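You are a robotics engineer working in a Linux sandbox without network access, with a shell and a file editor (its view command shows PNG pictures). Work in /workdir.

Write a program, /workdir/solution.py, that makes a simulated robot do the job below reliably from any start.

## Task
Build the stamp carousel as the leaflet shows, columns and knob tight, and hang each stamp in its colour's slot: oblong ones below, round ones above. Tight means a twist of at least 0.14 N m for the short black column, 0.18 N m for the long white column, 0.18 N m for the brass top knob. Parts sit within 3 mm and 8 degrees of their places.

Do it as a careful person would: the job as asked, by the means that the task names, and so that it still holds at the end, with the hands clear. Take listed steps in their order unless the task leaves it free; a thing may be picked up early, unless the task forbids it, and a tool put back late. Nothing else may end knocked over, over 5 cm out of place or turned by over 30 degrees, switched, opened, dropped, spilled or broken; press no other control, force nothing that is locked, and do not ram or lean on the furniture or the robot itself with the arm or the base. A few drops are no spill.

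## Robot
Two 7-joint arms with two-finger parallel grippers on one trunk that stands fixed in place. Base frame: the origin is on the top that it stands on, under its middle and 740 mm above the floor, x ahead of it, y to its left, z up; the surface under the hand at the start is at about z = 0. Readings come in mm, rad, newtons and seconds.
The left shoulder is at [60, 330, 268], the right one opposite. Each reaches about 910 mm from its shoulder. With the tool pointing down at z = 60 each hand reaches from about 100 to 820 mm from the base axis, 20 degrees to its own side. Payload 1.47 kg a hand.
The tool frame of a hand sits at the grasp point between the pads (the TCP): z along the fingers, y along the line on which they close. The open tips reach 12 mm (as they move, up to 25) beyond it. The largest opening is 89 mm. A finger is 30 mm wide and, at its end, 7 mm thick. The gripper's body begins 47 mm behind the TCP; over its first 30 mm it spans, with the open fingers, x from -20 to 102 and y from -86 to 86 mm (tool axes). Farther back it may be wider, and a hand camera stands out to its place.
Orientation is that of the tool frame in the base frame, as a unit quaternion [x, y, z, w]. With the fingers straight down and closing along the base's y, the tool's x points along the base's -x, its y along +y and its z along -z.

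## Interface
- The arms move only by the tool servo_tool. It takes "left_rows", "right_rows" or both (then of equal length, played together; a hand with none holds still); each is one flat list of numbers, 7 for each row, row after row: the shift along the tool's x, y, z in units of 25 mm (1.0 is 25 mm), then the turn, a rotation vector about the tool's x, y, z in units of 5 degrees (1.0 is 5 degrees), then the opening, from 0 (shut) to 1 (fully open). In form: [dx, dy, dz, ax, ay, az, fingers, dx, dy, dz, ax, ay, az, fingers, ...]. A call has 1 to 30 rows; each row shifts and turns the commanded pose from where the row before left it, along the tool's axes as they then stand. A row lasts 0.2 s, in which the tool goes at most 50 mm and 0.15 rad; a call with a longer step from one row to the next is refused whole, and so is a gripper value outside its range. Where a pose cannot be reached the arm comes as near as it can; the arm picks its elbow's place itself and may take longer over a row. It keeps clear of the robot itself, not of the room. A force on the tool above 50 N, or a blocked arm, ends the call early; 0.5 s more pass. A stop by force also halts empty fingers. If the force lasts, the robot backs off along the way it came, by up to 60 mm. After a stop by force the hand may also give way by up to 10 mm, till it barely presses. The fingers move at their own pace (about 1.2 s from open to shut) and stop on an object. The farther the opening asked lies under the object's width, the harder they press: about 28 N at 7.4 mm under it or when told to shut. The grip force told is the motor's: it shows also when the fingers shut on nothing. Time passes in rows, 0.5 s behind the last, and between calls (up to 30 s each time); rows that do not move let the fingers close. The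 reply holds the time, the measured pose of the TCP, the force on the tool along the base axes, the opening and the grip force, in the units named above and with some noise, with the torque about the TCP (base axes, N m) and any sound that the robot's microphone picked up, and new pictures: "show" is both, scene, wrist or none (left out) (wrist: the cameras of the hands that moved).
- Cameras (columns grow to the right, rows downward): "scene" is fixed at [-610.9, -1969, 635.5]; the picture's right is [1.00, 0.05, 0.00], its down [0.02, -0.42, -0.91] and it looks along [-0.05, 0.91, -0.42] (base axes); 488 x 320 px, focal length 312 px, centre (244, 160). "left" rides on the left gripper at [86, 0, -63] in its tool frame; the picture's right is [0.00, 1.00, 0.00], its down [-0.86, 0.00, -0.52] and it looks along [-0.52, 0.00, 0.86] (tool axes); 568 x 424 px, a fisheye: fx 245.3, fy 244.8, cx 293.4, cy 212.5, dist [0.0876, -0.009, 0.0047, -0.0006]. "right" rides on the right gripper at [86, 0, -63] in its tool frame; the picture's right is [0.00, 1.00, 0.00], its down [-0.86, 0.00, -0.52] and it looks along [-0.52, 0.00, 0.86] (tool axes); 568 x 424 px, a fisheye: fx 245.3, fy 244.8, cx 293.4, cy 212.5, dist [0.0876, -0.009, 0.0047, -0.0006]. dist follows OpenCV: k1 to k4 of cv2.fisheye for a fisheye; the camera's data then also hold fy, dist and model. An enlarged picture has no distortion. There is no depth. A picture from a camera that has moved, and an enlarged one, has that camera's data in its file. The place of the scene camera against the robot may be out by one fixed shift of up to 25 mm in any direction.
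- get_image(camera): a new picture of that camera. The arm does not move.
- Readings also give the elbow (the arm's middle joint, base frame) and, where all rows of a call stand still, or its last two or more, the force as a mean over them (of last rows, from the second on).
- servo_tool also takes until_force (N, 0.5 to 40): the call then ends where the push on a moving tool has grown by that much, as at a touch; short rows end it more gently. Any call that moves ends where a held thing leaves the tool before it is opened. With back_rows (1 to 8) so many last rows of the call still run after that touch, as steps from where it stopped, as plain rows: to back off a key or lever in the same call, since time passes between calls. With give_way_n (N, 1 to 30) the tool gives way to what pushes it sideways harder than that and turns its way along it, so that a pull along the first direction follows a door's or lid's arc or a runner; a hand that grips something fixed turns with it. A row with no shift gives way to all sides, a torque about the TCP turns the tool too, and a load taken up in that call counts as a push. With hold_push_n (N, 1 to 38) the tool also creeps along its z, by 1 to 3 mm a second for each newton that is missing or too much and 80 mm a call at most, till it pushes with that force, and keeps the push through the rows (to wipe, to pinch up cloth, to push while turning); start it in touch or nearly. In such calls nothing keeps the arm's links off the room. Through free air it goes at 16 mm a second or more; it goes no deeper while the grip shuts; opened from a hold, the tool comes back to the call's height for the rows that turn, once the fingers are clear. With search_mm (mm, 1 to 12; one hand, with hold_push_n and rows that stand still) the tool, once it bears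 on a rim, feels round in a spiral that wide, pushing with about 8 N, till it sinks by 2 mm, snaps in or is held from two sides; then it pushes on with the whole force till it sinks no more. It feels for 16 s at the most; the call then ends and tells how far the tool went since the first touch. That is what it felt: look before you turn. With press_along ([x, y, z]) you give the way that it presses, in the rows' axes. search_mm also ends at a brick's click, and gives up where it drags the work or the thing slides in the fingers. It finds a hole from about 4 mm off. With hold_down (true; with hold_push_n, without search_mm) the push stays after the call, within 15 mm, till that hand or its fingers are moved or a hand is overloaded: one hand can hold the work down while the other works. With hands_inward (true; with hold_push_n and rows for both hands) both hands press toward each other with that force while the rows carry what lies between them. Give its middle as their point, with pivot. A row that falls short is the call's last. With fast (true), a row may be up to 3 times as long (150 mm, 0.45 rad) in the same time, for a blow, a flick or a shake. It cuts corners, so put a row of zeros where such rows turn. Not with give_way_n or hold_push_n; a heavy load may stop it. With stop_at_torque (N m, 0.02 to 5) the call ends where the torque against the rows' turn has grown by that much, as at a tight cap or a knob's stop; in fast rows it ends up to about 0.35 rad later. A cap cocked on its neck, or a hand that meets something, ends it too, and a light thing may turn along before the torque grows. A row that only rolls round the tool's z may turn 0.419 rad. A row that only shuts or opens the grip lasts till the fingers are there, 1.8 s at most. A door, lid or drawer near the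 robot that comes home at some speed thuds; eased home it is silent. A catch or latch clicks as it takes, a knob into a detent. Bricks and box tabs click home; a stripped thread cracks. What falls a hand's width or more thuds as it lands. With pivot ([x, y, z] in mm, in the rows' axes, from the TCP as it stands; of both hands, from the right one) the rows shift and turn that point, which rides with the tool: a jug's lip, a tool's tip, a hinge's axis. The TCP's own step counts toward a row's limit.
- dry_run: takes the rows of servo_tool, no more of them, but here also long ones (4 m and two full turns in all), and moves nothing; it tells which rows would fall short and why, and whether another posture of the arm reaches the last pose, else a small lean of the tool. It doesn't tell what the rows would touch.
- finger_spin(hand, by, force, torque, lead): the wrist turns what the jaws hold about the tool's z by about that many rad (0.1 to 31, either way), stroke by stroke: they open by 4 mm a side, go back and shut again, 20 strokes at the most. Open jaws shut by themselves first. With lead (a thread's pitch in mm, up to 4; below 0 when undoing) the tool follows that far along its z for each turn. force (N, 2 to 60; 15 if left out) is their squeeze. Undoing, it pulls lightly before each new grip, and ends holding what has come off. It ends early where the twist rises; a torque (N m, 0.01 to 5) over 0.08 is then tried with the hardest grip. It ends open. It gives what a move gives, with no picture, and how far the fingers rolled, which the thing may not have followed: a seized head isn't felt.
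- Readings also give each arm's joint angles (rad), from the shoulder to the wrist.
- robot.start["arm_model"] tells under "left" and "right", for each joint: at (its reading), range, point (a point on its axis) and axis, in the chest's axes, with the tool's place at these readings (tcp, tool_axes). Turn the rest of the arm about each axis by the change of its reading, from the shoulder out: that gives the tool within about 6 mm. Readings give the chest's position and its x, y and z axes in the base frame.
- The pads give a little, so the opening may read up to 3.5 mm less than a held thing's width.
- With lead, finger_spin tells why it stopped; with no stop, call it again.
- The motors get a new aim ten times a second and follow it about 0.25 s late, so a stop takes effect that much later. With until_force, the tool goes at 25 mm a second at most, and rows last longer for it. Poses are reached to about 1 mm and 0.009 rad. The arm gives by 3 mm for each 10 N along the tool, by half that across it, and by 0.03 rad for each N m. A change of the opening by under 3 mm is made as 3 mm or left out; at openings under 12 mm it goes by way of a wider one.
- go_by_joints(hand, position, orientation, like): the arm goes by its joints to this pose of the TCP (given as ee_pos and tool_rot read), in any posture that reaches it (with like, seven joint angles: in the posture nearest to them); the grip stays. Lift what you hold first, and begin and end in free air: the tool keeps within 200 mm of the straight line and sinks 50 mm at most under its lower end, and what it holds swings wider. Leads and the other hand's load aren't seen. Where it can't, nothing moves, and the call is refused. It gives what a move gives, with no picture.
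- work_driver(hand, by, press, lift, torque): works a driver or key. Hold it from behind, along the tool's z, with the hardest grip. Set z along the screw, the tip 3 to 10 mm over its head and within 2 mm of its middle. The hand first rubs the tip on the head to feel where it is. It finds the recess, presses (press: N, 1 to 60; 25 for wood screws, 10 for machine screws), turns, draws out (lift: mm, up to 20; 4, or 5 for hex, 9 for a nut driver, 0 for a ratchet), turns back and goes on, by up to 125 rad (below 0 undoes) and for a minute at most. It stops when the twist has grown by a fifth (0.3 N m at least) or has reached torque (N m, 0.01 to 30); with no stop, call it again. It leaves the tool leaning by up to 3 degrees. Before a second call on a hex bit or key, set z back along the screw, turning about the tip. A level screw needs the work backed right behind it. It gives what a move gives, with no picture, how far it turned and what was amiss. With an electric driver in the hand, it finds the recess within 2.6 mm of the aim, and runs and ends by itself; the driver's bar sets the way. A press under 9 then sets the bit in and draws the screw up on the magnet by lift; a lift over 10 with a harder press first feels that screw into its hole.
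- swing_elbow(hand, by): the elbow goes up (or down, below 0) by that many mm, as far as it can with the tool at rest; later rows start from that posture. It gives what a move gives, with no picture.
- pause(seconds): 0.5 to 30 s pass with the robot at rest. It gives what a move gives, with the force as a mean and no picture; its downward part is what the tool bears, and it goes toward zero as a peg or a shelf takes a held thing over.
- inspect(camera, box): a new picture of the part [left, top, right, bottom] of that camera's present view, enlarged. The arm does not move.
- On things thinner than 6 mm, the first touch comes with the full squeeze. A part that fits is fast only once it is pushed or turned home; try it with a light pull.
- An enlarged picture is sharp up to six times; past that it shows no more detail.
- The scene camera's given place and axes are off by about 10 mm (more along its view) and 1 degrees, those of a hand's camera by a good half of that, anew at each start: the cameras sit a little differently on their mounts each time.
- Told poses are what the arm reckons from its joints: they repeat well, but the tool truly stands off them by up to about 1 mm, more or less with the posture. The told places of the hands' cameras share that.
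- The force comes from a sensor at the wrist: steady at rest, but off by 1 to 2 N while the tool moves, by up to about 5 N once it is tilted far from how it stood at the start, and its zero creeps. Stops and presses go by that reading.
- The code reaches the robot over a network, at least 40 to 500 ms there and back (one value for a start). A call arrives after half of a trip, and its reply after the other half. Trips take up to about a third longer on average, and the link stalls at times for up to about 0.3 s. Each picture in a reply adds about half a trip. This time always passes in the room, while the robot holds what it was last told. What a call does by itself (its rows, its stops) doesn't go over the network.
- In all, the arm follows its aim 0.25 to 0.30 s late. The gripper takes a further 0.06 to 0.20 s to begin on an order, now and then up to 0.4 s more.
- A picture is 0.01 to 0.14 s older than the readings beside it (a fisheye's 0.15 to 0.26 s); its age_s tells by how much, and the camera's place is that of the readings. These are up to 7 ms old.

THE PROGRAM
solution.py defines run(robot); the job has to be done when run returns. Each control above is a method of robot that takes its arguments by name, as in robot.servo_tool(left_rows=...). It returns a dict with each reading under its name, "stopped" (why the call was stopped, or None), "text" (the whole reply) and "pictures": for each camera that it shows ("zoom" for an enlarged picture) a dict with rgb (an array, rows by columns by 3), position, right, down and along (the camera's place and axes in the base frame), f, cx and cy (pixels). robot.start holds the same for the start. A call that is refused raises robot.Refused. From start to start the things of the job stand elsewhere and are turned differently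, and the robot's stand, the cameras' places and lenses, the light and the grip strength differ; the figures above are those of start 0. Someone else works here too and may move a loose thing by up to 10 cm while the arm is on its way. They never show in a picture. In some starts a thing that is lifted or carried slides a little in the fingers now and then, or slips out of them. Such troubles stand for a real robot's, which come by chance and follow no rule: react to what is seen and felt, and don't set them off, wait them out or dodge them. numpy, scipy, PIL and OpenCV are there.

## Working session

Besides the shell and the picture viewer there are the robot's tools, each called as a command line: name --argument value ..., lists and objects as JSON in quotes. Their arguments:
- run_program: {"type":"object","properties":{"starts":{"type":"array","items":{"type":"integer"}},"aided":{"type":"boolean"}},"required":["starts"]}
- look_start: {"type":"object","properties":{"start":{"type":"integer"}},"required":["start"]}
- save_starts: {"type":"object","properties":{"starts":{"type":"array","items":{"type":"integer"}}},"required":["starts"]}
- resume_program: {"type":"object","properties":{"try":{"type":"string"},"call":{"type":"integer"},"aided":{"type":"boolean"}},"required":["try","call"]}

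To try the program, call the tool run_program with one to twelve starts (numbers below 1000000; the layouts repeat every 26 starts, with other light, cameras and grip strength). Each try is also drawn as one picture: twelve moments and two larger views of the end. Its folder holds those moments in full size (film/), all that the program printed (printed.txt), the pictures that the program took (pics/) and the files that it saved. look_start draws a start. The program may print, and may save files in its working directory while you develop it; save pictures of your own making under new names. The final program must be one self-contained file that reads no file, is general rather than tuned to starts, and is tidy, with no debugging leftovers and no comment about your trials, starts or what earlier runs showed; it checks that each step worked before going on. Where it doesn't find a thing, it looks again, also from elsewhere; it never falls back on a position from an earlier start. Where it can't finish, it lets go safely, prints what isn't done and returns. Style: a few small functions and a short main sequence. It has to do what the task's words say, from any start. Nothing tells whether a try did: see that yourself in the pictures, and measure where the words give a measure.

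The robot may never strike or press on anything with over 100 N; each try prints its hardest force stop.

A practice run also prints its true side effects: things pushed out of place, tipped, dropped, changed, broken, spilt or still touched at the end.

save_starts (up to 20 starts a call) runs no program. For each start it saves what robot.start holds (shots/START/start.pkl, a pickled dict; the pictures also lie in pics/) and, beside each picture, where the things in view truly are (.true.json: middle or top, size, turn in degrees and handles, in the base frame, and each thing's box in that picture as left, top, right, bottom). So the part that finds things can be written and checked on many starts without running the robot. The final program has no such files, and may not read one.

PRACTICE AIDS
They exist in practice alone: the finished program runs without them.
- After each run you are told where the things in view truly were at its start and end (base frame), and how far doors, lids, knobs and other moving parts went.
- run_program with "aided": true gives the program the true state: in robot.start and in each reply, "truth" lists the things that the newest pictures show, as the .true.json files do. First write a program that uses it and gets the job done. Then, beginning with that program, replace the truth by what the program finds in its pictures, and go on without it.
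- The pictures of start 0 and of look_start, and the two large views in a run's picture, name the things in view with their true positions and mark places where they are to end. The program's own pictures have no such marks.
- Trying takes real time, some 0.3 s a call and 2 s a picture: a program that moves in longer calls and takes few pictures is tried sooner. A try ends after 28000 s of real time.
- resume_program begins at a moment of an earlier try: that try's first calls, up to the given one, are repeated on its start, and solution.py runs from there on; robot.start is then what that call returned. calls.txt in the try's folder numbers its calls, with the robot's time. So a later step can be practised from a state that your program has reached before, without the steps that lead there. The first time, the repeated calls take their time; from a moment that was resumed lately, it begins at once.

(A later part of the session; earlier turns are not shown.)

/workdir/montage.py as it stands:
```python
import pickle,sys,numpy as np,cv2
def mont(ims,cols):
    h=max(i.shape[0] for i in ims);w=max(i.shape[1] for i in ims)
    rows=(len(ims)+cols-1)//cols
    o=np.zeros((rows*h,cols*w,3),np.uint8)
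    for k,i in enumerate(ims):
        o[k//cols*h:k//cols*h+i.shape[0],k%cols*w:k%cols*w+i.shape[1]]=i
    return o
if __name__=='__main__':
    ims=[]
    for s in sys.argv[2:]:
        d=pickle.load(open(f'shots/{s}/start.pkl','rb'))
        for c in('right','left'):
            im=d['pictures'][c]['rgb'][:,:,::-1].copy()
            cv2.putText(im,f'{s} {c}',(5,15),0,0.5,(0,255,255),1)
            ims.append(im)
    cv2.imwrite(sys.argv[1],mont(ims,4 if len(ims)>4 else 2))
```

```bash
cd /workdir && cat src/60_plan.py src/70_steps.py src/80_main.py
```

```text
# ---------------------------------------------------------------- planning

ANGLES = np.radians(sorted(range(-165, 181, 15), key=abs))
EIGHTHS = np.radians([0, 45, -45, 90, -90, 135, -135])
LEANS, TILTS = (0, 0.26, -0.26, 0.47, -0.47, 0.62, -0.62), (0, 0.2, -0.2, 0.38, -0.38)
CARRY = 85  # the height at which fingers and loads pass over the things on the table
# What a grasp is asked for, in turn: the margin with which it leads on to the seat, if it has to; its leans, its own
# margin and the play beside each finger.
ANY_GRASP = [(None, LEANS[:1], 12, 9), (None, LEANS[:1], 6, 6), (None, LEANS[1:], 6, 6), (None, LEANS, 2, 4)]
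DIRECT_GRASP = [(8, LEANS[:1], 12, 9), (8, LEANS[:1], 6, 6), (8, LEANS[1:], 6, 6), (2, LEANS, 6, 6)]
BEST_GRASP = [*DIRECT_GRASP, *ANY_GRASP[:3], (2, LEANS, 2, 4), ANY_GRASP[3]]


class Pick:
    """How a hand goes about taking a thing."""

    def __init__(self, hand, thing, tool, width, play):
        self.hand, self.thing, self.width, self.opening = hand, thing, width, round(width + 2 * play)
        self.hold = tool.inverse() @ thing.pose
        top = (placed(thing.pose, thing.kind.balls) @ [0, 0, 1, 1]).max()
        self.back = max(top + 20, CARRY) - (tool @ [0, 0, fingertip(width)])[2]
        self.posture = None

    def tool(self, share=0.0):
        """The tool's pose at the thing as it now lies, or that share of the way back to where it hovers."""
        return (self.thing.pose @ self.hold.inverse()).nudged([0, 0, -share * self.back])


def at_tips(point, axes, width):
    """The tool's pose when its fingertips, shut on that width, are at the point."""
    return Pose(point, axes).nudged([0, 0, -fingertip(width)])


def grasps(hand, thing, leans, play):
    """Tool poses that take hold of a thing, each with the width closed on; the handiest come first."""
    kind, pose = thing.kind, thing.pose
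    if pose.axis[2] > 0.9:
        wish = pose.yaw if kind.labels else bearing(pose.p - hand.arm.shoulder)
        for lean, angle in product(leans, ANGLES):
            aside = 14 * np.sin(lean)  # brings the thing toward the fingers' lower corners
            point = pose @ [0, 0, kind.tips + (15 - abs(aside)) * abs(np.sin(lean))]
            yield at_tips(point, down(wish + angle) @ turn(Y, lean), kind.width).nudged(aside * X), kind.width
        return
    for lean, tilt, way, at in product(leans, TILTS[:1 if kind.labels else None], (-1, 1), kind.sides):
        axes, middle = down(bearing(way * pose.axis)) @ turn(X, tilt) @ turn(Y, lean), pose @ [0, 0, at]
        width = np.ptp(kind.parts[0].corners @ pose.R.T @ axes[:, 1])
        depth = middle[2] - 1.5 - (width / 2 + play + 7) * abs(np.sin(tilt)) - 15 * abs(np.sin(lean))
        if depth > 2:
            yield at_tips(middle - depth * axes[:, 2] / axes[2, 2], axes, width), width


def can_be_offered(hold):
    """Whether the load is held from the side, with its top away from the camera and free for the other hand."""
    return hold.axis[0] < -0.8 and hold.axis[2] > -0.12


def leads_to_seat(cell, pick, margin):
    """Whether a thing that is picked up so can be seated without being put down again."""
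    hold = pick.hold
    case = pick.hand, pick.thing, margin, *np.rint(20 * hold.R[:, 0 if pick.thing.keyed else 2:]).flat
    if case not in cell.verdicts:
        cell.verdicts[case] = can_be_offered(hold) or plan_seat(cell, pick.hand, pick.thing, hold, [margin])
    return cell.verdicts[case]


def plan_pick(cell, thing, demands, extra=()):
    solids = Solids(cell.fixed(thing, thing.mounted and thing.support) + list(extra))
    for (onward, leans, margin, play), hand in product(demands, cell.nearest_hands(thing.pose.p)):
        for tool, width in grasps(hand, thing, leans, play):
            pick = Pick(hand, thing, tool, width, play)
            if not onward or leads_to_seat(cell, pick, onward):
                way = [pick.tool(1), pick.tool(0.5), tool, tool + CARRY * Z]
                pick.posture = hand.reach(way, solids, hand_balls(pick.opening), margin)
                if pick.posture is not None:
                    return pick
    return None


def crowds(cell, thing):
    """Whether a thing stands where the stamps go in, or could not be taken once the carousel is built."""
    distance, base = apart(thing.pose.p, cell.base.pose.p), cell.base.pose
    if thing.mounted or distance > 220:
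        return False
    if thing.pose.axis[2] > 0.9 and distance < max(140, 110 + thing.kind.radius):
        return True
    return not plan_pick(cell, thing, ANY_GRASP[1:3], [(base + 78 * Z, (97, 36)), (base + 168 * Z, (68, 55))])


def choose_pick(cell, thing):
    """The pick of that thing, or of one that has to be put aside first."""
    others = sorted([other for other in cell.loose() if other is not thing and not other.mounted],
                    key=lambda other: apart(other.pose.p, thing.pose.p))
    crowding = [other for other in others if thing is not cell.things[1] and crowds(cell, other)]
    hemming = [other for other in others if apart(other.pose.p, thing.pose.p) < 130 + other.kind.radius]
    for choice in [*crowding, thing, *hemming]:
        pick = plan_pick(cell, choice, BEST_GRASP if choice is thing else ANY_GRASP)
        if pick:
            return pick
    raise Trouble(f'no hand gets at the {thing.name}')


def tool_for(spot, rest, hold, yaw):
    """The tool's pose, facing that way, for its load to rest so at the spot."""
    tool = rest @ hold.inverse()
    return upright(spot, yaw - tool.yaw) @ tool


def seating_tool(thing, hold, yaw):
    return thing.place @ hold.inverse() if thing.keyed else tool_for(thing.place.p, Pose(), hold, yaw)


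def way_in(thing):
    """The shifts from its place by which a thing comes to it, the farthest first."""
    out = thing.place.R[:, 0]
    mouth = (26 + thing.kind.parts[0].half[0]) * out + 14 * Z
    return [mouth + 31 * Z, mouth, 14 * Z] if thing.hangs else [50 * Z]


def held_well(thing, hold):
    """Whether a part to be screwed on is held along its axis, and any other part well above what it will rest on."""
    if thing.twist:
        return -hold.axis[2] > np.cos(0.08)
    corners = hold.inverse() @ [(x, 0, fingertip(thing.kind.width)) for x in (-15, 15)]
    return -hold.axis[2] > 0.75 and corners[:, 2].min() > thing.kind.tips - 2.5


def plan_seat(cell, hand, thing, hold, margins=(8, 1)):
    """The posture and pose from which a hand can seat a thing that it holds so, or None."""
    if not held_well(thing, hold):
        return None
    wish = thing.place.yaw if thing.hangs else bearing(thing.place.p - hand.arm.shoulder)
    solids, end = cell.solids(thing, thing.support), hand_balls(thing.kind.width + 9)
    for margin, angle in product(margins, ANGLES[:1 if thing.keyed else None]):
        tool = seating_tool(thing, hold, wish + angle)
        way = [tool + shift for shift in way_in(thing)] + [tool]
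        if thing.twist:
            way += [tool.nudged([0, 0, 0], [0, 0, roll]) for roll in (1, 2, 1, 0, -1, -2)]
        posture = hand.reach(way, solids, end, margin)
        if posture is not None:
            return posture, way[0]
    return None


def plan_handover(cell, giver):
    """Where a hand offers its load, low and over a clear spot, and the postures of both arms for it; or None."""
    if not can_be_offered(giver.hold):
        return None
    solids, axes = cell.solids(), frame(np.array([0, -giver.side, -1]), np.array([0, giver.side, -1]))
    spots = np.array(list(product((250, 330, 410), range(-200, 201, 50), (170, 230, 300))))
    costs = [spot[2] + abs(spot[1]) / 4 - min(200, apart(spot, cell.base.pose.p)) for spot in spots]
    for spot in spots[np.argsort(costs)]:
        offer = Pose(spot, axes)
        first = giver.reach([offer, offer.nudged([0, 0, -60])], solids, giver.end_balls(), 25)
        if first is not None:
            tool, rival = taking_tool(giver.load, offer @ giver.hold), giver.berth(first, hand_balls(26)) - [0, 0, 0, 23]
            second = giver.other.reach([tool.nudged([0, 0, -75]), tool], solids, hand_balls(46), 25, rival)
            if second is not None:
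                return offer, first, second
    return None


def taking_tool(thing, pose):
    return at_tips(pose @ [0, 0, thing.kind.tips], frame(-pose.axis, X), thing.kind.width)


def free_spots(cell, hand, radius, enough):
    """Spots on the table, at least 40 mm apart; roomy ones that both arms reach come first."""
    spots = cell.middle + np.mgrid[-175:176:25, -500:501:25, 0:1].reshape(3, -1).T
    taken = Solids(cell.fixed()[1:] + [(cell.base.pose, (135, 50))])
    room = taken.gap(np.c_[spots + 8 * Z, np.full(len(spots), radius)])
    reaches = cdist(spots[:, :2], [other.arm.shoulder[:2] for other in cell.hands])
    costs = (4 * (np.abs(reaches - 445) - 175).clip(0).sum(1) - 6 * room.clip(None, enough)
             + np.linalg.norm(spots - hand.pose.p, axis=1) / 4 + RANDOM.uniform(0, 40, len(spots)))
    while room.max() > 8:
        spot = spots[np.argmin(np.where(room > 8, costs, np.inf))]
        room[np.linalg.norm(spots - spot, axis=1) < 40] = 0
        yield spot


def ways_down(cell, hand):
    """Postures above, and the tool's poses at, spots where a hand can put its load down standing or as it lay."""
    kind, standing = hand.load.kind, hand.hold.axis[2] < -0.75
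    rest = Pose() if standing else hand.load.last_seen - hand.load.last_seen @ [0, 0, kind.height / 2] * [1, 1, 0]
    solids, end = cell.solids(), np.vstack([hand_balls(round(hand.width + 14)), hand.end_balls()])
    for spot in free_spots(cell, hand, *((kind.radius, 50) if standing else (kind.height / 2, 100))):
        for angle in EIGHTHS:
            tool = tool_for(spot, rest, hand.hold, bearing(spot - hand.arm.shoulder) + angle)
            posture = hand.reach([tool + CARRY * Z, tool + CARRY / 2 * Z, tool + 2 * Z], solids, end, 8)
            if posture is not None:
                yield posture, tool
                if standing:
                    break


def plan_set_down(cell, hand):
    """A way to put the load down, if possible so that it can be taken straight to its seat from there."""
    thing, ways = hand.load, list(islice(ways_down(cell, hand), 40))
    for posture, tool in ways if thing.support.seated else ():
        thing.pose = tool @ hand.hold
        pick, thing.pose = plan_pick(cell, thing, DIRECT_GRASP[1:]), None
        if pick:
            return posture, tool
    if not ways:
        raise Trouble(f'there is no room to put the {thing.name} down')
    return ways[0]


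# ---------------------------------------------------------------- the steps of the job

PITCH = 1.25
COLUMN_TORQUE, KNOB_TORQUE = 0.35, 0.25  # the columns get more, so that they do not turn on when the knob is tightened


def take(cell, pick):
    """Takes hold of a thing and, unless it is on its thread, lifts it clear."""
    hand, thing, mounted = pick.hand, pick.thing, pick.thing.mounted
    hand.other.park()
    hand.grip(pick.opening)
    hand.travel(pick.posture, pick.tool(1))
    view = hand.look()
    check_target(cell, view, thing, 8)
    review(cell, view)
    hand.slide(pick.tool(1))
    if hand.slide(pick.tool(), until_force=3):
        raise Trouble(f'the fingers touched something on their way to the {thing.name}')
    check_target(cell, hand.look(), thing, 4)
    if apart(pick.tool().p, hand.pose.p) > 1.2:
        hand.slide(hand.aim + (pick.tool().p - hand.pose.p) * [1, 1, 0])
    hand.close_on(thing, thing.pose, pick.width)
    if mounted and thing.twist:
        tighten(cell, hand)
        return check_seat(cell, hand, thing)
    tool = hand.aim
    for shift in way_in(thing)[::-1] if mounted else [CARRY * Z]:
        hand.slide(tool + shift, speed=40 if mounted else 120)


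def hand_over(cell, giver, offer, first, second):
    """Passes a thing that was picked up lying to the other hand, which takes it along its axis."""
    taker, thing = giver.other, giver.load
    taker.park()
    giver.travel(first, offer)
    check_hold(cell, giver.look(), giver)
    pose = giver.pose @ giver.hold
    tool = taking_tool(thing, pose)
    taker.grip(thing.kind.width + 20)
    taker.travel(second, tool.nudged([0, 0, -75]))
    if taker.slide(tool, until_force=4):
        raise Trouble(f'the fingers touched something on their way to the {thing.name}')
    giver.feel()
    taker.close_on(thing, pose, thing.kind.width)
    giver.load = None
    giver.grip(giver.width + 22)
    giver.withdraw(60)
    giver.park()


def set_down(cell, hand):
    thing = hand.load
    hand.other.park()
    posture, tool = plan_set_down(cell, hand)
    hand.travel(posture, tool + CARRY * Z)
    view, rest = hand.look(), tool @ hand.hold
    check_hold(cell, view, hand)
    review(cell, view)
    if (tool @ hand.hold).axis @ rest.axis < 0.97:
        raise Trouble(f'the {thing.name} has swung round in the fingers')
    if hand.slide(tool + 22 * Z, until_force=3):
        raise Trouble(f'something is in the way of the {thing.name}')
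    hand.slide(tool - 6 * Z, speed=10, until_force=3)
    hand.give_up_load()
    thing.pose = rest
    hand.grip(hand.width + 14)
    hand.withdraw(CARRY)


def seat(cell, hand, posture, above):
    """Brings the load to its place on the carousel and fits it there."""
    thing = hand.load
    hand.other.park()
    hand.travel(posture, above)
    view = hand.look()
    check_hold(cell, view, hand)
    if thing.hangs or thing.twist:
        check_carousel(cell, [view], thing.support)
    posture, above = plan_seat(cell, hand, thing, hand.hold) or (None, None)
    if above and alike(above, hand.pose) and np.abs(posture - hand.q)[:4].max() < 0.4:
        hand.slide(above)
        (hang if thing.hangs else screw_on if thing.twist else slip_on)(cell, hand, above - way_in(thing)[0])
        check_seat(cell, hand, thing)


def misfit(cell, hand):
    cell.shaken = True
    return Trouble(f'the {hand.load.name} does not go into its place')


def feel_for_stud(hand):
    hand.rows([STILL] * 3, hold_push_n=10, search_mm=5, press_along=(hand.pose.R.T @ -Z).tolist())


def slip_on(cell, hand, tool):
    """Lowers a disc over the stud of its column, which has a thin tip and then a shoulder."""
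    touched = hand.slide(tool - 5 * Z, speed=15, until_force=2.5)
    for _ in range(3):
        if hand.pose.p[2] > tool.p[2] + 4:
            feel_for_stud(hand)
    if not touched or hand.pose.p[2] > tool.p[2] + 10:
        hand.slide(hand.aim + 40 * Z, speed=40)
        raise misfit(cell, hand)
    hand.give_up_load()
    hand.grip(hand.width + 14)


def screw_on(cell, hand, tool):
    """Lowers a part onto its stud and gives it a first turn; a light pull tells whether the thread has taken."""
    hand.slide(tool + 14 * Z, until_force=3)
    for retry in (False, True, True):
        if not hand.slide(hand.aim - 15 * Z, speed=8, until_force=3):
            break
        if retry:
            feel_for_stud(hand)
        hand.slide(hand.aim.nudged([0, 0, 0.2], 0.6 * Z))
        height = hand.pose.p[2]
        if hand.slide(hand.aim + 8 * Z, speed=5, until_force=3) and hand.pose.p[2] < height + 3:
            return tighten(cell, hand)
    raise misfit(cell, hand)


def tighten(cell, hand):
    """Spins the part home, and then tries it with the full grip for the twist that it holds."""
    thing = hand.load
    torque = KNOB_TORQUE if thing.kind is KNOB else COLUMN_TORQUE
    hand.give_up_load()
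    for _ in range(5):
        reply = cell.call('finger_spin', hand=hand.name, by=31, force=15, torque=torque, lead=PITCH)
        hand.aim, hand.opening = hand.pose, hand.width
        if reply and reply['stopped'] and holds_twist(hand, thing.twist + 0.04):
            thing.tight = True
            return
    raise Trouble(f'the {thing.name} does not get tight')


def holds_twist(hand, twist):
    """Grips the part and turns it on by a few small steps; tells whether it resists with that twist."""
    if hand.q[6] > 2.5:
        hand.slide(hand.aim.nudged([0, 0, 0], -0.5 * Z))
    opening, idle = hand.opening, hand.read('ft_torque')[2]
    hand.grip(0)
    for _ in range(8):
        hand.rows([(np.zeros(3), 0.035 * Z), STILL, STILL])
        if held := hand.read('ft_torque')[2] - idle >= twist:
            break
    hand.grip(opening)
    return held


def hang(cell, hand, tool):
    """Slides a stamp's neck in to the end of its slot, and lowers its head onto the disc."""
    (out, side, _), (above, mouth, inside) = hand.load.place.R.T, way_in(hand.load)
    for aside in np.outer([0, 2.5, -2.5], side):
        if hand.slide(tool + aside + mouth, until_force=3):
            raise misfit(cell, hand)
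        if not hand.slide(tool + aside + inside + 5 * out, speed=12, until_force=4):
            hand.slide(tool + aside + inside - 4 * out, speed=6, until_force=2.5)
        if (hand.pose.p - tool.p) @ out < 6:
            break
        hand.slide(tool + aside + mouth, speed=40)
    else:
        hand.slide(tool + above)
        raise misfit(cell, hand)
    rest = hand.pose - inside + 0.7 * out
    if not hand.slide(rest + 4 * Z, until_force=6):
        hand.slide(rest - 2 * Z, speed=8, until_force=2.5)
    hand.give_up_load()
    hand.grip(31)


def check_seat(cell, hand, thing):
    """Looks at a thing that was just let go at its place, and draws the hand back."""
    view = hand.look()
    hand.withdraw(thing.kind.height - thing.kind.tips + 30)
    if thing.hangs or thing.twist:
        check_carousel(cell, [view], thing.support)
    if not find_on_carousel(cell, [view], thing):
        lose(thing)
    if not thing.seated:
        raise Trouble(f'the {thing.name} does not sit right')
    if thing.twist:
        cell.wound = thing.support.pose.yaw


def check_all(cell):
    """Looks the finished carousel over for stamps that have left their slots and for threads that were turned back."""
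    hand = cell.nearest_hands(cell.base.pose.p)[-1]
    hand.other.park()
    views = tour(cell, hand, round_about(hand, cell.base.pose.p, [280] * 4))
    for thing in cell.things[1:]:
        if thing.kind.is_plate:
            check_carousel(cell, views, thing)
        elif thing.hangs and missing(cell, views, thing):
            lose(thing)
        elif thing.kind is KNOB and wrap(thing.support.pose.yaw - cell.wound) > np.radians(4):
            thing.seated = thing.tight = False


# ---------------------------------------------------------------- the job

def advance(cell, thing):
    """Takes the next step toward having that thing seated."""
    hand = cell.carrier()
    if cell.shaken:
        find_carousel(cell)
    elif not hand and not thing.pose:
        locate(cell, thing)
    elif not hand:
        take(cell, choose_pick(cell, thing))
    elif hand.load is thing and (plan := plan_seat(cell, hand, thing, hand.hold)):
        seat(cell, hand, *plan)
    elif hand.load is thing and (plan := plan_handover(cell, hand)):
        hand_over(cell, hand, *plan)
    else:
        set_down(cell, hand)


def back_off(cell):
    """Draws the hands back from whatever went wrong, the empty one first."""
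    for hand in sorted(cell.hands, key=lambda hand: bool(hand.load)):
        if hand.rest is not None and hand.pose.p[2] < 340:
            if not hand.load and hand.opening == 0:
                hand.grip(hand.width + 14)
            hand.withdraw(40)


def attempt(cell, step, *arguments):
    """Runs a step; tells whether it went without trouble."""
    try:
        step(cell, *arguments)
        return True
    except Trouble as trouble:
        print(f'Trying again: {trouble}.')
        return step is not back_off and attempt(cell, back_off) and False


def see_to(cell, thing):
    """Works on a thing till it is seated or too much has gone wrong; tells whether it is seated."""
    steps = troubles = 0
    while not thing.seated and steps < 30 and troubles < 10:
        steps, troubles = steps + 1, troubles + (not attempt(cell, advance, thing))
    return thing.seated


def build(cell):
    """Seats the things in their order, till all are there at a last look or one cannot be seated."""
    for _ in range(3):
        if not all(see_to(cell, thing) for thing in cell.things):
            return
        if cell.shaken:
            attempt(cell, find_carousel)
        if attempt(cell, check_all) and all(thing.seated for thing in cell.things):
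            return


def leave(cell):
    if cell.carrier():
        set_down(cell, cell.carrier())
    for hand in cell.hands:
        hand.park()


def run(robot):
    cell = Cell(robot)
    if any(attempt(cell, survey) for _ in range(3)):
        build(cell)
        any(attempt(cell, leave) for _ in range(3))
    left = [thing.name for thing in cell.things if not thing.seated]
    print('Not done: ' + ', '.join(left) if left else 'The carousel is built and all stamps hang in their slots.')
```

```bash
cd /workdir && cat lg.sh; cat t34.py | head -60; cat bx.py; cat devlog.py; ls; ls runs 2>/dev/null | tail -5
```

```text
# lg.sh RUN from to : compact call log
awk -v a=$2 -v b=$3 '{ if ($1 ~ /^[0-9]+$/) n=$1; if (n>=a && n<=b) print }' runs/$1/log.txt | grep -v "get_image\|STATE" | sed 's/{position: [^}]*}//; s/servo_tool //; s/go_by_joints/go/; s/until_force/uf/; s/stopped in row \([0-9]*\) ([a-z]* hand): TOUCH.*/TOUCH\1/; s/: /:/g; s/press_along[^]]*]//; s/,d:\[0.0,0.0,0.0\]//' | if [ -z "$T" ]; then sed 's/ T\[[^]]*\]//'; else cat; fi | cut -c1-${W:-170}
from lib import *
import re
lo=[]
for d in sorted(glob.glob('runs/0[123]*')):
    if not os.path.exists(d+'/rec.pkl'): continue
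    rec=pickle.load(open(d+'/rec.pkl','rb'))
    if not isinstance(rec[0],tuple) or 'arm_model' not in rec[0][2]: continue
    c=Cell(Dummy(rec[0][2])); n=0; seen=set()
    def gaps(h,o):
        tool,_,far=h.arm.body(h.q); _,pts,_=o.arm.chain(o.q); sh=pts[1]
        axis=np.linspace(sh*[1,1,0],sh,60); line=tool@np.outer([20,0,-30,-60,-100,-140,-180],Z)
        return cdist(line,axis).min(1).round().astype(int).tolist()
    for name,args,rep in rec[1:]:
        if isinstance(rep,str): continue
        n+=1
        if 'left_ee_pos' not in rep: continue
        c.reply=rep
        for h in c.hands:
            if h.name+'_rows' in args or args.get('hand')==h.name:
                if 'out of reach' in rep['text']:
                    o=h.other if 'other arm' in rep['text'] else h; g=gaps(h,o)
                    if min(g) not in seen: print(d[5:8],n,'own' if o is h else 'other',g,round(h.width),'y-dir',(h.pose.R.T@unit((o.arm.shoulder-h.pose.p)*[1,1,0])).round(1)); seen.add(min(g))
                else: lo.append((min(gaps(h,h)),d[5:],n,gaps(h,h),round(h.width)))
for x in sorted(lo)[:8]: print(x)
import sys,glob,pickle,json
# usage: bx.py [stop=NAME] [run=RUN call=N]
o=dict(a.split('=') for a in sys.argv[1:])
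src=''.join(open(f).read() for f in sorted(glob.glob('src/*.py')))
if 'final' in o: open('solution.py','w').write(src); sys.exit()
state=start=None
if 'run' in o:
    d=sorted(glob.glob('runs/'+o['run']))[-1]; state=pickle.load(open(d+'/states.pkl','rb'))[int(o['call'])]
    s=pickle.load(open(d+'/rec.pkl','rb'))[0][2]; start=json.loads(json.dumps({k:s[k] for k in('arm_model','chest position')},default=lambda a:a.tolist()))
open('solution.py','w').write(src+open('devlog.py').read()+f'STOP={o.get("stop")!r}\nSTATE={state!r}\nSTART={start!r}\n'+open('body.py').read()+(open(o['exp']).read() if 'exp' in o else ''))


# ======== development only
import time as _time, pickle as _pickle, sys as _sys, json as _json, traceback as _tb
np.set_printoptions(precision=1, suppress=True, linewidth=200)
class Logged:
    def __init__(s, robot, n0=0):
        s.r=robot; s.start=robot.start; s.Refused=robot.Refused; s.n=n0; s.f=open('log.txt','w'); s.t0=_time.time(); s.npic=0
        s.rec=[('start',{},{a:b for a,b in robot.start.items() if a!='pictures'})]
    def note(s,*a):
        print('#',*a,file=s.f,flush=True)
    def __getattr__(s,name):
        def f(**k):
            hands=[h for h in('left','right') if h+'_rows' in k or k.get('hand')==h or k.get('camera')==h]
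            arg={a:b for a,b in k.items() if a not in('left_rows','right_rows','hand','orientation','camera','like')}
            if 'position' in arg: arg['position']=[round(v,1) for v in arg['position']]
            for h in hands:
                if h+'_rows' in k:
                    r=np.array(k[h+'_rows']).reshape(-1,7); arg['n']=len(r); arg['d']=(r[:,:3].sum(0)*25).round(1).tolist(); arg['o']=round(float(r[-1,6])*88.8)
                    if np.abs(r[:,3:6].sum(0)).max()>.1: arg['w']=(r[:,3:6].sum(0)*5).round(0).tolist()
            try: r=getattr(s.r,name)(**k)
            except s.Refused as e:
                print('REFUSED',name,hands,arg,np.round(k.get('like',[]),2).tolist(),e,file=s.f,flush=True); s.rec.append((name,k,str(e))); raise
            s.n+=1
            s.rec.append((name,k,{a:b for a,b in r.items() if a!='pictures'}|{'pictures':{c:{a:b for a,b in p.items() if a!='rgb'} for c,p in (r.get('pictures') or {}).items()}}))
            extra=[l.replace('the commanded pose now lies on the row\'s line, as far along as the tool got','').replace('the force on the tool changed by as much as was asked','TOUCH') for l in r['text'].split('\n') if not l.startswith(('left_','right_','t:','chest','head','taken')) and 'joints allow' not in l]
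            line=f"{s.n} {r.get('t','')} {name} {''.join(h[0].upper() for h in hands)} {arg if arg else ''}"
            if r.get('pictures'): s.npic+=1; line+=f' pic{s.npic}'
            elif 'left_ee_pos' in r and name!='pause':
                for h in hands or ('left','right'):
                    line+=f" p{r[h+'_ee_pos']} F{r[h+'_contact_force']} T{r[h+'_ft_torque']} w{r[h+'_grip_width']}"
                    if name=='go_by_joints': line+=' dq%.2f'%np.abs(np.array(k['like'])-r[h+'_joint angles']).max()
                    if name in('go_by_joints','finger_spin'): line+=f" j{np.round(r[h+'_joint angles'],2).tolist()}"
            if name!='pause': print(line.replace("'",'').replace(', ',','),*extra,file=s.f,flush=True)
            return r
        return f
    def close(s):
        _pickle.dump(s.rec,open('rec.pkl','wb')); s.note('real time %.0f'%(_time.time()-s.t0))
ba.py
body.py
bx.py
bx.sh
cam.py
devlog.py
e1.py
e2.py
ed.py
exp_base.py
kin.py
lg.sh
lib.py
lib0.py
lib1.py
m2.py
meas.py
mk.sh
mock.py
montage.py
p1.py
pics
room0.py
runs
shots
show.py
solution.py
src
start0
t1.py
t10.py
t11.py
t12.py
t13.py
t14.py
t15.py
t16.py
t17.py
t18.py
t19.py
t2.py
t20.py
t21.py
t22.py
t23.py
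t24.py
t25.py
t26.py
t27.py
t28.py
t29.py
t3.py
t30.py
t31.py
t32.py
t33.py
t34.py
t35.py
t3b.py
t4.py
t5.py
t6.py
t7.py
t8.py
t9.py
t_kin.py
topview.py
v
vis0.py
031_start32
032_start34
033_start31
033_start34
033_start35
```

```bash
cd /workdir && cat body.py; cat t35.py; grep -n "out of reach" runs/033_*/log.txt | cut -c1-330 | awk 'NR<=3 || /start35/'; sh lg.sh 033_start35 630 650
```

```text
import builtins as _b
_states={}
def _P(p): return None if p is None else (p.p.tolist(),p.R.tolist())
def _U(p): return None if p is None else Pose(p[0],np.array(p[1]))
def dump(c):
    return dict(middle=c.middle.tolist(),shaken=c.shaken,wound=float(c.wound),
      things=[(_P(t.pose),_P(t.last_seen),bool(t.seated),bool(t.tight),float(t.label)) for t in c.things],
      hands=[(h.bias.tolist(),h.mount.tolist(),h.table_colour.tolist(),_P(h.aim),float(h.opening),h.load and c.things.index(h.load),_P(h.hold),h.rest.tolist()) for h in c.hands])
def undump(c,s):
    c.middle=np.array(s['middle']); c.shaken=s["shaken"]; c.wound=s.get("wound",0)
    for t,(a,b,d,e,f) in zip(c.things,s['things']): t.pose,t.last_seen,t.seated,t.tight,t.label=_U(a),_U(b),d,e,f
    for h,(a,b,tc,d,e,f,g,i) in zip(c.hands,s['hands']):
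        h.bias,h.mount,h.table_colour,h.aim,h.opening,h.load,h.hold,h.rest=np.array(a),np.array(b),np.float32(tc),_U(d),e,f and c.things[f],_U(g),np.array(i)
def _hook(robot):
    G=globals(); note=robot.note; quiet=[0]
    def step(name,text):
        f=G[name]
        def g(*a):
            note('==',name,text(*a)); return f(*a)
        G[name]=g
    step('take',lambda c,p:f'{p.thing.name} {p.hand.name} at {p.thing.pose.p} open {p.opening} hold axis {p.hold.axis.round(2).tolist()} d {np.degrees(p.hold.inverse().yaw):.0f}')
    for n in('hand_over','set_down','seat'): step(n,lambda c,h,*a:f'{h.load.name} {h.name}')
    step('locate',lambda c,t:t.name); step('check_seat',lambda c,h,t:t.name)
    for n in('find_carousel','check_all','leave','back_off'): step(n,lambda c:'')
    for n in('candidates','base_in'):
        def hush(*a,f=G[n]):
            quiet[0]+=1
            try: return f(*a)
            finally: quiet[0]-=1
        G[n]=hush
    f0=fit
    def fit_(views,thing,pose,screens,freedom,axes=np.eye(3),*a,**k):
        p,q=f0(views,thing,pose,screens,freedom,axes,*a,**k)
        if not quiet[0]:
            m=thing.kind.main.middle
            note(f'fit {_sys._getframe(1).f_code.co_name} {thing.name} q{q:.2f} d{(p@m-pose@m)@axes} w{np.degrees(rotvec(p.R@pose.R.T)@axes)} at{p.p}')
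            _states[robot.n,len(_states)]=('fit',_sys._getframe(1).f_code.co_name,thing.name,_P(pose),_P(p),q,robot.npic,dump(views[0].hand.cell))
        return p,q
    G['fit']=fit_
    s0=search
    def search_(cell,views,lowest):
        lost=cell.lost(); finds=s0(cell,views,lowest)
        for t in lost: note('search',t.name,'LOST' if not t.pose else f'{t.pose.p} ax{t.pose.axis} yaw {np.degrees(t.pose.yaw):.0f} lab {t.label:.1f}',' '.join('%.2f%s'%(r,'*' if t.pose and apart(p.p,t.pose.p)<1e-6 else '') for r,th,p in sorted(finds,key=lambda f:-f[0]) if th is t))
        return finds
    G['search']=search_
    a0=advance
    def advance_(cell,thing):
        _states[robot.n]=dump(cell); note('STATE',robot.n); t0=_time.process_time()
        if thing.name==STOP: raise SystemExit
        a0(cell,thing)
    G['advance']=advance_
    def print_(*a,**k):
        if k: return _b.print(*a,**k)
        _b.print(f'[{robot.n}]',*a); note('!!',*a); quiet.append(str(a))
        if sum('nowhere' in x for x in quiet[1:])>2: raise SystemExit
    G['print']=print_
_run=run
def run(robot):
    if STATE: robot.start=dict(START,**robot.start)
    robot=Logged(robot); _hook(robot)
    if STATE: globals()['survey']=lambda cell:undump(cell,STATE)
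    try: _run(robot)
    except SystemExit: pass
    except Exception as e: robot.note(_tb.format_exc()); _b.print('CRASH',repr(e)[:200])
    finally: robot.close(); _pickle.dump(_states,open('states.pkl','wb'))
from t12 import *
m,c=setup(10); t=c.things[1]; print(t.pose.p,t.pose.axis,c.base.pose.p,[(o.name,o.pose.p) for o in c.things[2:] if apart(o.pose.p,t.pose.p)<170])
for mg in(0.12,0.04):
    JOINT_MARGIN[3]=mg
    p=plan_pick(c,t,ANY_GRASP); print(mg,p and desc(c,p),p and p.posture.round(2).tolist())
runs/033_start31/log.txt:297:246 768.2 servo_tool R {until_force: 3,n: 2,d: [0.0,0.0,32.3],o: 34} p[163.9,-275.9,82.5] F[0.1,-0.5,-0.7] T[0.08,0.07,-0.01] w34.0 right hand out of reach, approached as far as the arm can: row 2 (row 2: the arm would meet the robot's body; short by 11.0 mm and 0.0 rad)
runs/033_start31/log.txt:308:253 780.5 servo_tool R {until_force: 3,n: 2,d: [0.0,-0.0,32.3],o: 34} p[161.5,-271.4,79.3] F[-0.2,-0.4,-0.7] T[0.06,0.03,-0.01] w34.0 right hand out of reach, approached as far as the arm can: row 2 (row 2: the arm would meet the robot's body; short by 7.0 mm and 0.0 rad)
runs/033_start31/log.txt:319:260 792.9 servo_tool R {until_force: 3,n: 2,d: [0.0,0.0,32.3],o: 34} p[162.9,-275.4,80.7] F[0.1,-0.4,-0.4] T[0.06,0.04,-0.01] w34.0 right hand out of reach, approached as far as the arm can: row 2 (row 2: the arm would meet the robot's body; short by 9.0 mm and 0.0 rad)
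runs/033_start35/log.txt:815:641 1406.7 servo_tool R {until_force: 3,n: 2,d: [-0.0,-0.1,31.0],o: 0} p[253.4,168.1,229.2] F[-0.1,-0.5,-0.6] T[0.08,-0.02,-0.02] w22.0 right hand out of reach, approached as far as the arm can: row 2 (row 2: the arm would meet the other arm; short by 10.0 mm and 0.0 rad)
630 1392.3 R {n:1,d:[0.4,-0.6,0.0],o:40,w:[0.0,0.0,-4.0]} p[326.5,-77.5,110.2] F[-0.2,-1.1,-0.2] w40.0
631 1394.7 R {uf:3,n:2,d:[0.0,-0.0,41.0],o:40} p[326.7,-77.3,69.2] F[-0.5,-0.6,-0.1] w40.0
# fit check_target blue round stamp q0.79 d[0.7 0.6 0. ] w[ 0.   0.  -7.5] at[327.9 -78.2   0. ]
634 1397.6 R {n:1,o:0} p[326.5,-77.5,69.3] F[-0.4,-0.7,-0.4] w22.0
635 1399.1 R {n:4,d:[0.0,0.0,-85.0],o:0} p[326.3,-77.6,153.9] F[0.1,-0.7,-0.3] w22.0
# == seat blue round stamp right
636 1400.9 go R  p[253.8,-35.5,339.6] F[-1.0,-0.3,-0.8] w22.0 dq0.01 j[0.99,-0.43,0.0,2.13,-0.0,1.43,-0.79]
637 1402.8 go R  p[247.3,165.9,249.8] F[-0.5,-0.6,-0.6] w22.0 dq0.10 j[1.12,0.19,0.1,1.75,-0.02,1.2,-1.53]
# fit check_hold blue round stamp q0.76 d[-0.5 -0.1  1.1] w[-0.2 -1.7 -0. ] at[249.4 163.8 179.9]
# fit check_hold blue round stamp q0.76 d[-0.5 -0.2  1.1] w[-0.2 -1.9  1.1] at[249.5 163.7 179.8]
# fit check_carousel small disc q0.53 d[ 1.3 -2.7  0. ] w[ 0.   0.  -4.3] at[318.8 108.4 176. ]
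640 1405.2 R {n:1,d:[-4.2,4.2,0.0],o:0,w:[-0.0,-0.0,4.0]} p[253.4,167.7,250.1] F[-0.4,-0.8,-0.5] w22.0
641 1406.7 R {uf:3,n:2,d:[-0.0,-0.1,31.0],o:0} p[253.4,168.1,229.2] F[-0.1,-0.5,-0.6] w22.0 right hand out of reach, approached as far as the arm can:row 2 (row 2:the arm
# !! Trying again:the blue round stamp does not go into its place.
# == back_off 
642 1407.8 R {n:2,d:[0.0,0.0,-40.0],o:0} p[253.3,167.2,268.5] F[-0.2,-0.3,-0.5] w22.0
# == find_carousel 
643 1408.7 L {n:1,o:31} p[198.4,545.7,356.2] F[0.0,0.5,0.5] w30.8
644 1410.0 R {n:3,d:[-0.1,0.0,-72.6],o:0} p[253.3,167.3,341.2] F[-0.5,-0.7,-0.7] w22.0
645 1412.7 go R  p[313.8,-354.1,355.7] F[-0.5,-0.5,-0.8] w22.0 dq0.01 j[-0.1,-0.76,0.0,2.31,-0.0,1.59,0.01]
646 1416.3 go L  p[318.8,108.5,341.9] F[-0.3,0.6,0.4] w30.8 dq0.01 j[0.7,-0.47,0.0,2.16,0.0,1.45,-2.36]
649 1420.3 go L  p[319.1,108.3,341.5] F[0.0,0.2,0.6] w30.8 dq0.01 j[0.7,-0.46,0.01,2.16,0.0,1.45,-0.79]
```

```bash
cd /workdir && cat mock.py t12.py mk.sh; cat lib.py | head -90
```

```text
from lib import *
class Mock:
    """kinematics only"""
    class Refused(Exception): pass
    def __init__(s,n):
        s.start=pickle.load(open(f'/workdir/shots/{n}/start.pkl','rb')); s.r=dict(s.start); s.moves=0
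        s.arm={h:Kinematics(s.start['arm_model'][h],np.array(s.start['chest position'])) for h in('left','right')}
    def pose(s,h): return Pose(s.r[h+'_ee_pos'],Rotation.from_quat(s.r[h+'_tool_rot']).as_matrix())
    def put(s,h,pose,q):
        s.r=dict(s.r); s.r.update({h+'_ee_pos':pose.p,h+'_tool_rot':Rotation.from_matrix(pose.R).as_quat(),h+'_joint angles':q,'stopped':None,'text':''})
    def go_by_joints(s,hand,position,orientation,like):
        s.r['t']+=1.3+np.abs(np.array(like)-s.r[hand+'_joint angles']).max()*.9; s.moves+=1
        s.put(hand,Pose(position,Rotation.from_quat(orientation).as_matrix()),np.array(like)); return s.r
    def pause(s,seconds): s.r['t']+=seconds; return s.r
    def servo_tool(s,**k):
        for h in('left','right'):
            if h+'_rows' in k:
                p=s.pose(h); q=np.array(s.r[h+'_joint angles'])
                for row in np.reshape(k[h+'_rows'],(-1,7)):
                    p=p.nudged(row[:3]*25,np.radians(row[3:6]*5)); q2=s.arm[h].solve(p,q); s.r['t']+=.2
                    for d in (.15,-.15,.3,-.3):
                        if q2 is None: q2=s.arm[h].solve(p,q+[-d,0,d,0,0,0,0])
                    if q2 is None: s.short=getattr(s,'short',0)+1; os.environ.get('V') and print('mock: row out of reach',h,p.p,q.round(2))
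                    else: q=q2
                s.put(h,p,q); s.r[h+'_grip_width']=row[6]*88.8; s.r['t']+=.7
        return s.r
# planner mock over layouts:  t12.py [layouts...]   env SEED, V
from mock import *
import sys,lib
BASES={0:(320,168),1:(317,112),2:(320,111),3:(317,110),4:(322,115),5:(167,160),6:(320,15),7:(320,18),8:(317,10),9:(322,110),10:(318,108),11:(275,160),12:(322,12),13:(320,-92),14:(320,10),15:(323,9),16:(322,8),17:(322,108),18:(318,164),19:(322,70),20:(320,113),21:(272,160),22:(278,56),23:(322,113),24:(320,-95),25:(320,116)}
G=lib.__dict__; Hand.look=lambda s:None; V=os.environ.get('V'); SEED=int(os.environ.get('SEED',0))
for f in('review','check_target','check_hold','check_carousel'): G[f]=lambda *a:None
def fitted(cell,hand,tool):
    for s in way_in(hand.load)[1:]+[0]: hand.slide(tool+s)
    w=hand.width; hand.load.tight=True; hand.give_up_load(); hand.grip(w+10)
G['hang']=G['screw_on']=G['slip_on']=fitted
def foc(cell,views,t): t.seated=True; return True
G['find_on_carousel']=foc; G['missing']=lambda *a:False
def close_on(s,thing,pose,width,f=Hand.close_on):
    s.cell.robot.held[s.name]=width; f(s,thing,pose,width)
Hand.close_on=close_on
def servo(s,f=Mock.servo_tool,**k):
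    r=f(s,**k)
    for h in('left','right'):
        if h+'_rows' in k and k[h+'_rows'][-1]==0: r[h+'_grip_width']=s.held[h]
    return r
Mock.servo_tool=servo
LOG=[]
def logged(name,text):
    f=G[name]
    def g(*a): LOG.append(text(*a)); V and print(LOG[-1]); return f(*a)
    G[name]=g
short=lambda t:''.join(w[:2] for w in t.name.split()[:2])
def desc(c,p):
    lean=np.degrees(np.arccos(min(1,-p.tool().axis[2]))); play=(p.opening-p.width)/2
    return f"{p.hand.name[0].upper()}{short(p.thing)}"+(f'/l{lean:.0f}' if lean>2 else '')+(f'/p{play:.0f}' if play<8 else '')
logged('take',desc); logged('set_down',lambda c,h:'DOWN'); logged('hand_over',lambda c,h,*a:'>')
G['print']=lambda *a,**k:(LOG.append('!'+a[0][14:50]) if a and str(a[0]).startswith('Try') else __builtins__.print(*a,**k))
def found(n):
    f=sorted(glob.glob(f'/workdir/found/{n}.pkl')); return pickle.load(open(f[0],'rb')) if f else {}
def setup(n):
    rng=np.random.default_rng(100*SEED+n); m=Mock(n); m.held={}; c=Cell(m); T=truth(n); F=found(n)
    for hand in c.hands:
        foot = hand.arm.shoulder * [1, 1, 0]
        hand.slide(Pose(foot + 290 * heading(bearing(hand.pose.p - foot)) + 360 * Z, hand.pose.R))
    c.middle=np.array([*BASES[n%26],0.]); c.base.pose=Pose(c.middle)
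    for h in c.hands: choose_rest(c,h)
    for t in c.things[1:]:
        if t.name in T and 'column' not in t.name and 'knob' not in t.name:
            t.pose=upright([*T[t.name]['centre'][:2],0],np.radians(T[t.name]['yaw']-(90 if 'oblong' in t.name else 0)))
        elif t.name in F: t.pose=Pose(*F[t.name])
    def scatter(t,draw):
        while True:
            t.pose=None; p=draw(); b=placed(p,t.kind.balls)
            if Solids(c.fixed()[1:]+[(c.base.pose,(100,50))]).gap(b).min()>22 and min(apart(p.p,h.arm.shoulder) for h in c.hands)>105 and p.p[0]>c.middle[0]-300: t.pose=p; return
    for t in c.lost(): scatter(t,lambda:upright(c.middle+[rng.uniform(-230,220),rng.uniform(-50,330) if 'stamp' not in t.name else rng.uniform(-400,0),0],rng.uniform(0,7))@t.kind.rests[0])
    if SEED>=10:
        for k in rng.choice(np.arange(1,20),3,replace=False):
            t=c.things[k]; p0=t.pose.p*[1,1,0]; scatter(t,lambda:upright(p0+[*rng.uniform(-70,70,2),0],rng.uniform(0,7))@t.kind.rests[rng.integers(len(t.kind.rests))])
    return m,c
if __name__=='__main__':
  for n in map(int,sys.argv[1:] or range(26)):
    m,c=setup(n); LOG.clear(); t0=time.time()
    build(c); attempt(c,leave)
    o=[x for k,x in enumerate(LOG) if '/' in x or x[0]=='!' or x=='DOWN' or LOG[k+1:k+2]==['DOWN']]
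    o=[x for k,x in enumerate(o) if x not in o[max(0,k-2):k] or x=='DOWN'][:14]
    print(n,'OK' if all(t.seated for t in c.things) else 'FAIL '+next(t.name for t in c.things if not t.seated),getattr(m,'short',''),m.moves,round(m.r['t']),'%.0fs'%(time.time()-t0),' '.join(o),flush=True)
(python3 t12.py 0 1 2 3 4 6 7 8 9 10 11 12 13 14 > v/m1.txt &  python3 t12.py 5 15 16 17 18 19 20 21 22 23 24 25 > v/m2.txt; wait); cut -c1-${1:-170} v/m1.txt v/m2.txt
import glob,pickle,json,time,os
exec(''.join(open(f).read() for f in sorted(glob.glob('/workdir/src/*.py'))))
np.set_printoptions(precision=1, suppress=True, linewidth=200)
from montage import mont
class Dummy:
    class Refused(Exception): pass
    def __init__(s,start): s.start=start
def shot(n): return Cell(Dummy(pickle.load(open(f'/workdir/shots/{n}/start.pkl','rb'))))
def draw(view,things,scale=2):
    im=cv2.resize(view.rgb[:,:,::-1],None,fx=scale,fy=scale,interpolation=cv2.INTER_CUBIC)
    for t,pose in things:
        for part in t.kind.parts+t.kind.marks+t.kind.notches+t.kind.labels:
            _,px,_=view.outline(pose@part.corners)
            for u in px[view.framed(px)]: cv2.circle(im,tuple(np.rint((u+.5)*scale-.5).astype(int).tolist()),1,(255,0,255),-1)
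    return im
PAL=dict(table=(150,140,110),steel=None,wood=(140,80,30),red=(255,0,0),orange=(255,140,0),yellow=(255,255,0),green=(0,170,0),teal=(0,220,220),blue=(0,0,255),purple=(170,0,220),grey=(120,150,190),white=(255,255,255),black=(0,0,0))
def labelmap(view):
    im=np.full(view.rgb.shape,90,np.uint8)
    for k,c in PAL.items():
        if c: im[view.bits&BITS[k]>0]=c[::-1]
    im[(view.bits&BITS['white']>0)&(view.bits&BITS['grey']>0)]=(240,210,190)
    return im
def explain(h,q):
    tool,near,far=h.arm.body(q); end=placed(tool,h.end_balls()); every=np.vstack([near[8:],far,end]); g=h.cell.solids().gap(every)
    it=h.cell.fixed(); k=int(np.argmin([Solids([i]).gap(every).min() for i in it]))
    return dict(q=q.round(2).tolist(),p=tool.p.round().tolist(),solid=round(g.min()),which=(k,int(g.argmin())),self1=round(ball_gap(end,near)),self2=round(ball_gap(far[-5:],near)+30),rival=round(ball_gap(every,h.other.berth())))
_route=Hand.route
def route_dbg(s,goal):
    try: return _route(s,goal)
    except Trouble:
        os.environ.get('V') and print('ROUTE FAIL',s.name,explain(s,s.q),explain(s,goal),sep='\n  '); raise
Hand.route=route_dbg
class Rec:
    def __init__(s,run):
        s.dir=sorted(glob.glob(f'/workdir/runs/{run}'))[-1]; s.rec=pickle.load(open(s.dir+'/rec.pkl','rb'))
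        s.files=sorted([f for f in glob.glob(s.dir+'/pics/*.png') if '/000_' not in f],key=lambda f:int(os.path.basename(f).split('_')[0]))
        s.start=s.rec[0][2]; s.shots=[]; reply=s.start; k=0; n=0
        for name,args,r in s.rec[1:]:
            if isinstance(r,str): continue
            n+=1
            if 'left_ee_pos' in r: reply=r
            for cam,p in r['pictures'].items():
                s.shots.append((cam,reply,p,s.files[k],n)); k+=1
        s.last=reply
    def cell(s): return Cell(Dummy(s.start))
    def view(s,c,k):
        cam,reply,p,f,n=s.shots[k]; c.reply=reply
        v=View(c.hands[cam=='right'],dict(p,rgb=cv2.imread(f)[:,:,::-1].copy())); v.k=k; return v
def truth(n):
    out={}
    for h in('left','right'):
        for t in json.load(open(f'/workdir/shots/{n%26}/pics/000_{h}.true.json'))['things']: out[t['name'].replace('slotted ','')]=t
    return out
def report(c,n,finds=None):
    T=truth(n); o=[]
    for t in c.things[1:]:
        s=f'{t.name:20s}'
        if t.pose is None: s+=' LOST'
        else:
            s+=f' {t.pose.p.round()} ax{t.pose.axis.round(1)}'
            if t.name in T:
                tr=T[t.name]; s+=f" err{(t.pose.p[:2]-tr['centre'][:2])}"
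                if 'oblong' in t.name: s+=' dyaw %.0f lab %.1f'%(np.degrees(wrap(t.pose.yaw-np.radians(tr['yaw']-90))),t.label)
                if 'disc' in t.name: s+=' dyaw %.1f'%np.degrees(wrap(t.pose.yaw-np.radians(tr['yaw'])))
        if finds: s+=' | '+' '.join('%.2f%s'%(r,'*' if p is t.pose else '' if p.axis[2]>.9 else 'L') for r,th,p in sorted(finds,key=lambda f:-f[0]) if th is t)
        o.append(s)
    return '\n'.join(o)
def crop(view,things,centre,half=60,scale=5,labels=False):
    u,v=np.rint(view.project(np.array(centre,float))).astype(int); k=int(half)
    im=draw(view,things,scale); pad=k*scale
    im=cv2.copyMakeBorder(im,pad,pad,pad,pad,0); u=int(np.clip(u,0,567)); v=int(np.clip(v,0,423))
    out=im[v*scale:(v+2*k)*scale,u*scale:(u+2*k)*scale]
    if labels:
        lm=cv2.copyMakeBorder(cv2.resize(labelmap(view),None,fx=scale,fy=scale,interpolation=0),pad,pad,pad,pad,0)
        out=np.hstack([out,lm[v*scale:(v+2*k)*scale,u*scale:(u+2*k)*scale]])
    return out
def prepare(run,mid=None):
    r=Rec(run); c=r.cell()
    if mid is None:
        for k in range(5):
            q,p=base_in(c,r.view(c,k))
            if q>.4: break
        mid=p.p[:2]
    c.middle=np.array([*mid,0.]); c.base.pose=Pose(c.middle)
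    vs=[r.view(c,k) for k in range(len(r.shots))]
    ps=[calibrate(c,h,[v for v in vs if v.hand is h]) for h in c.hands]
    c.base.pose=ps[0]; c.hands[1].bias=ps[1].p-ps[0].p
    return r,c,vs
def thing(c,name): return next(t for t in c.things if name in t.name)
def load_state(c,s):
```

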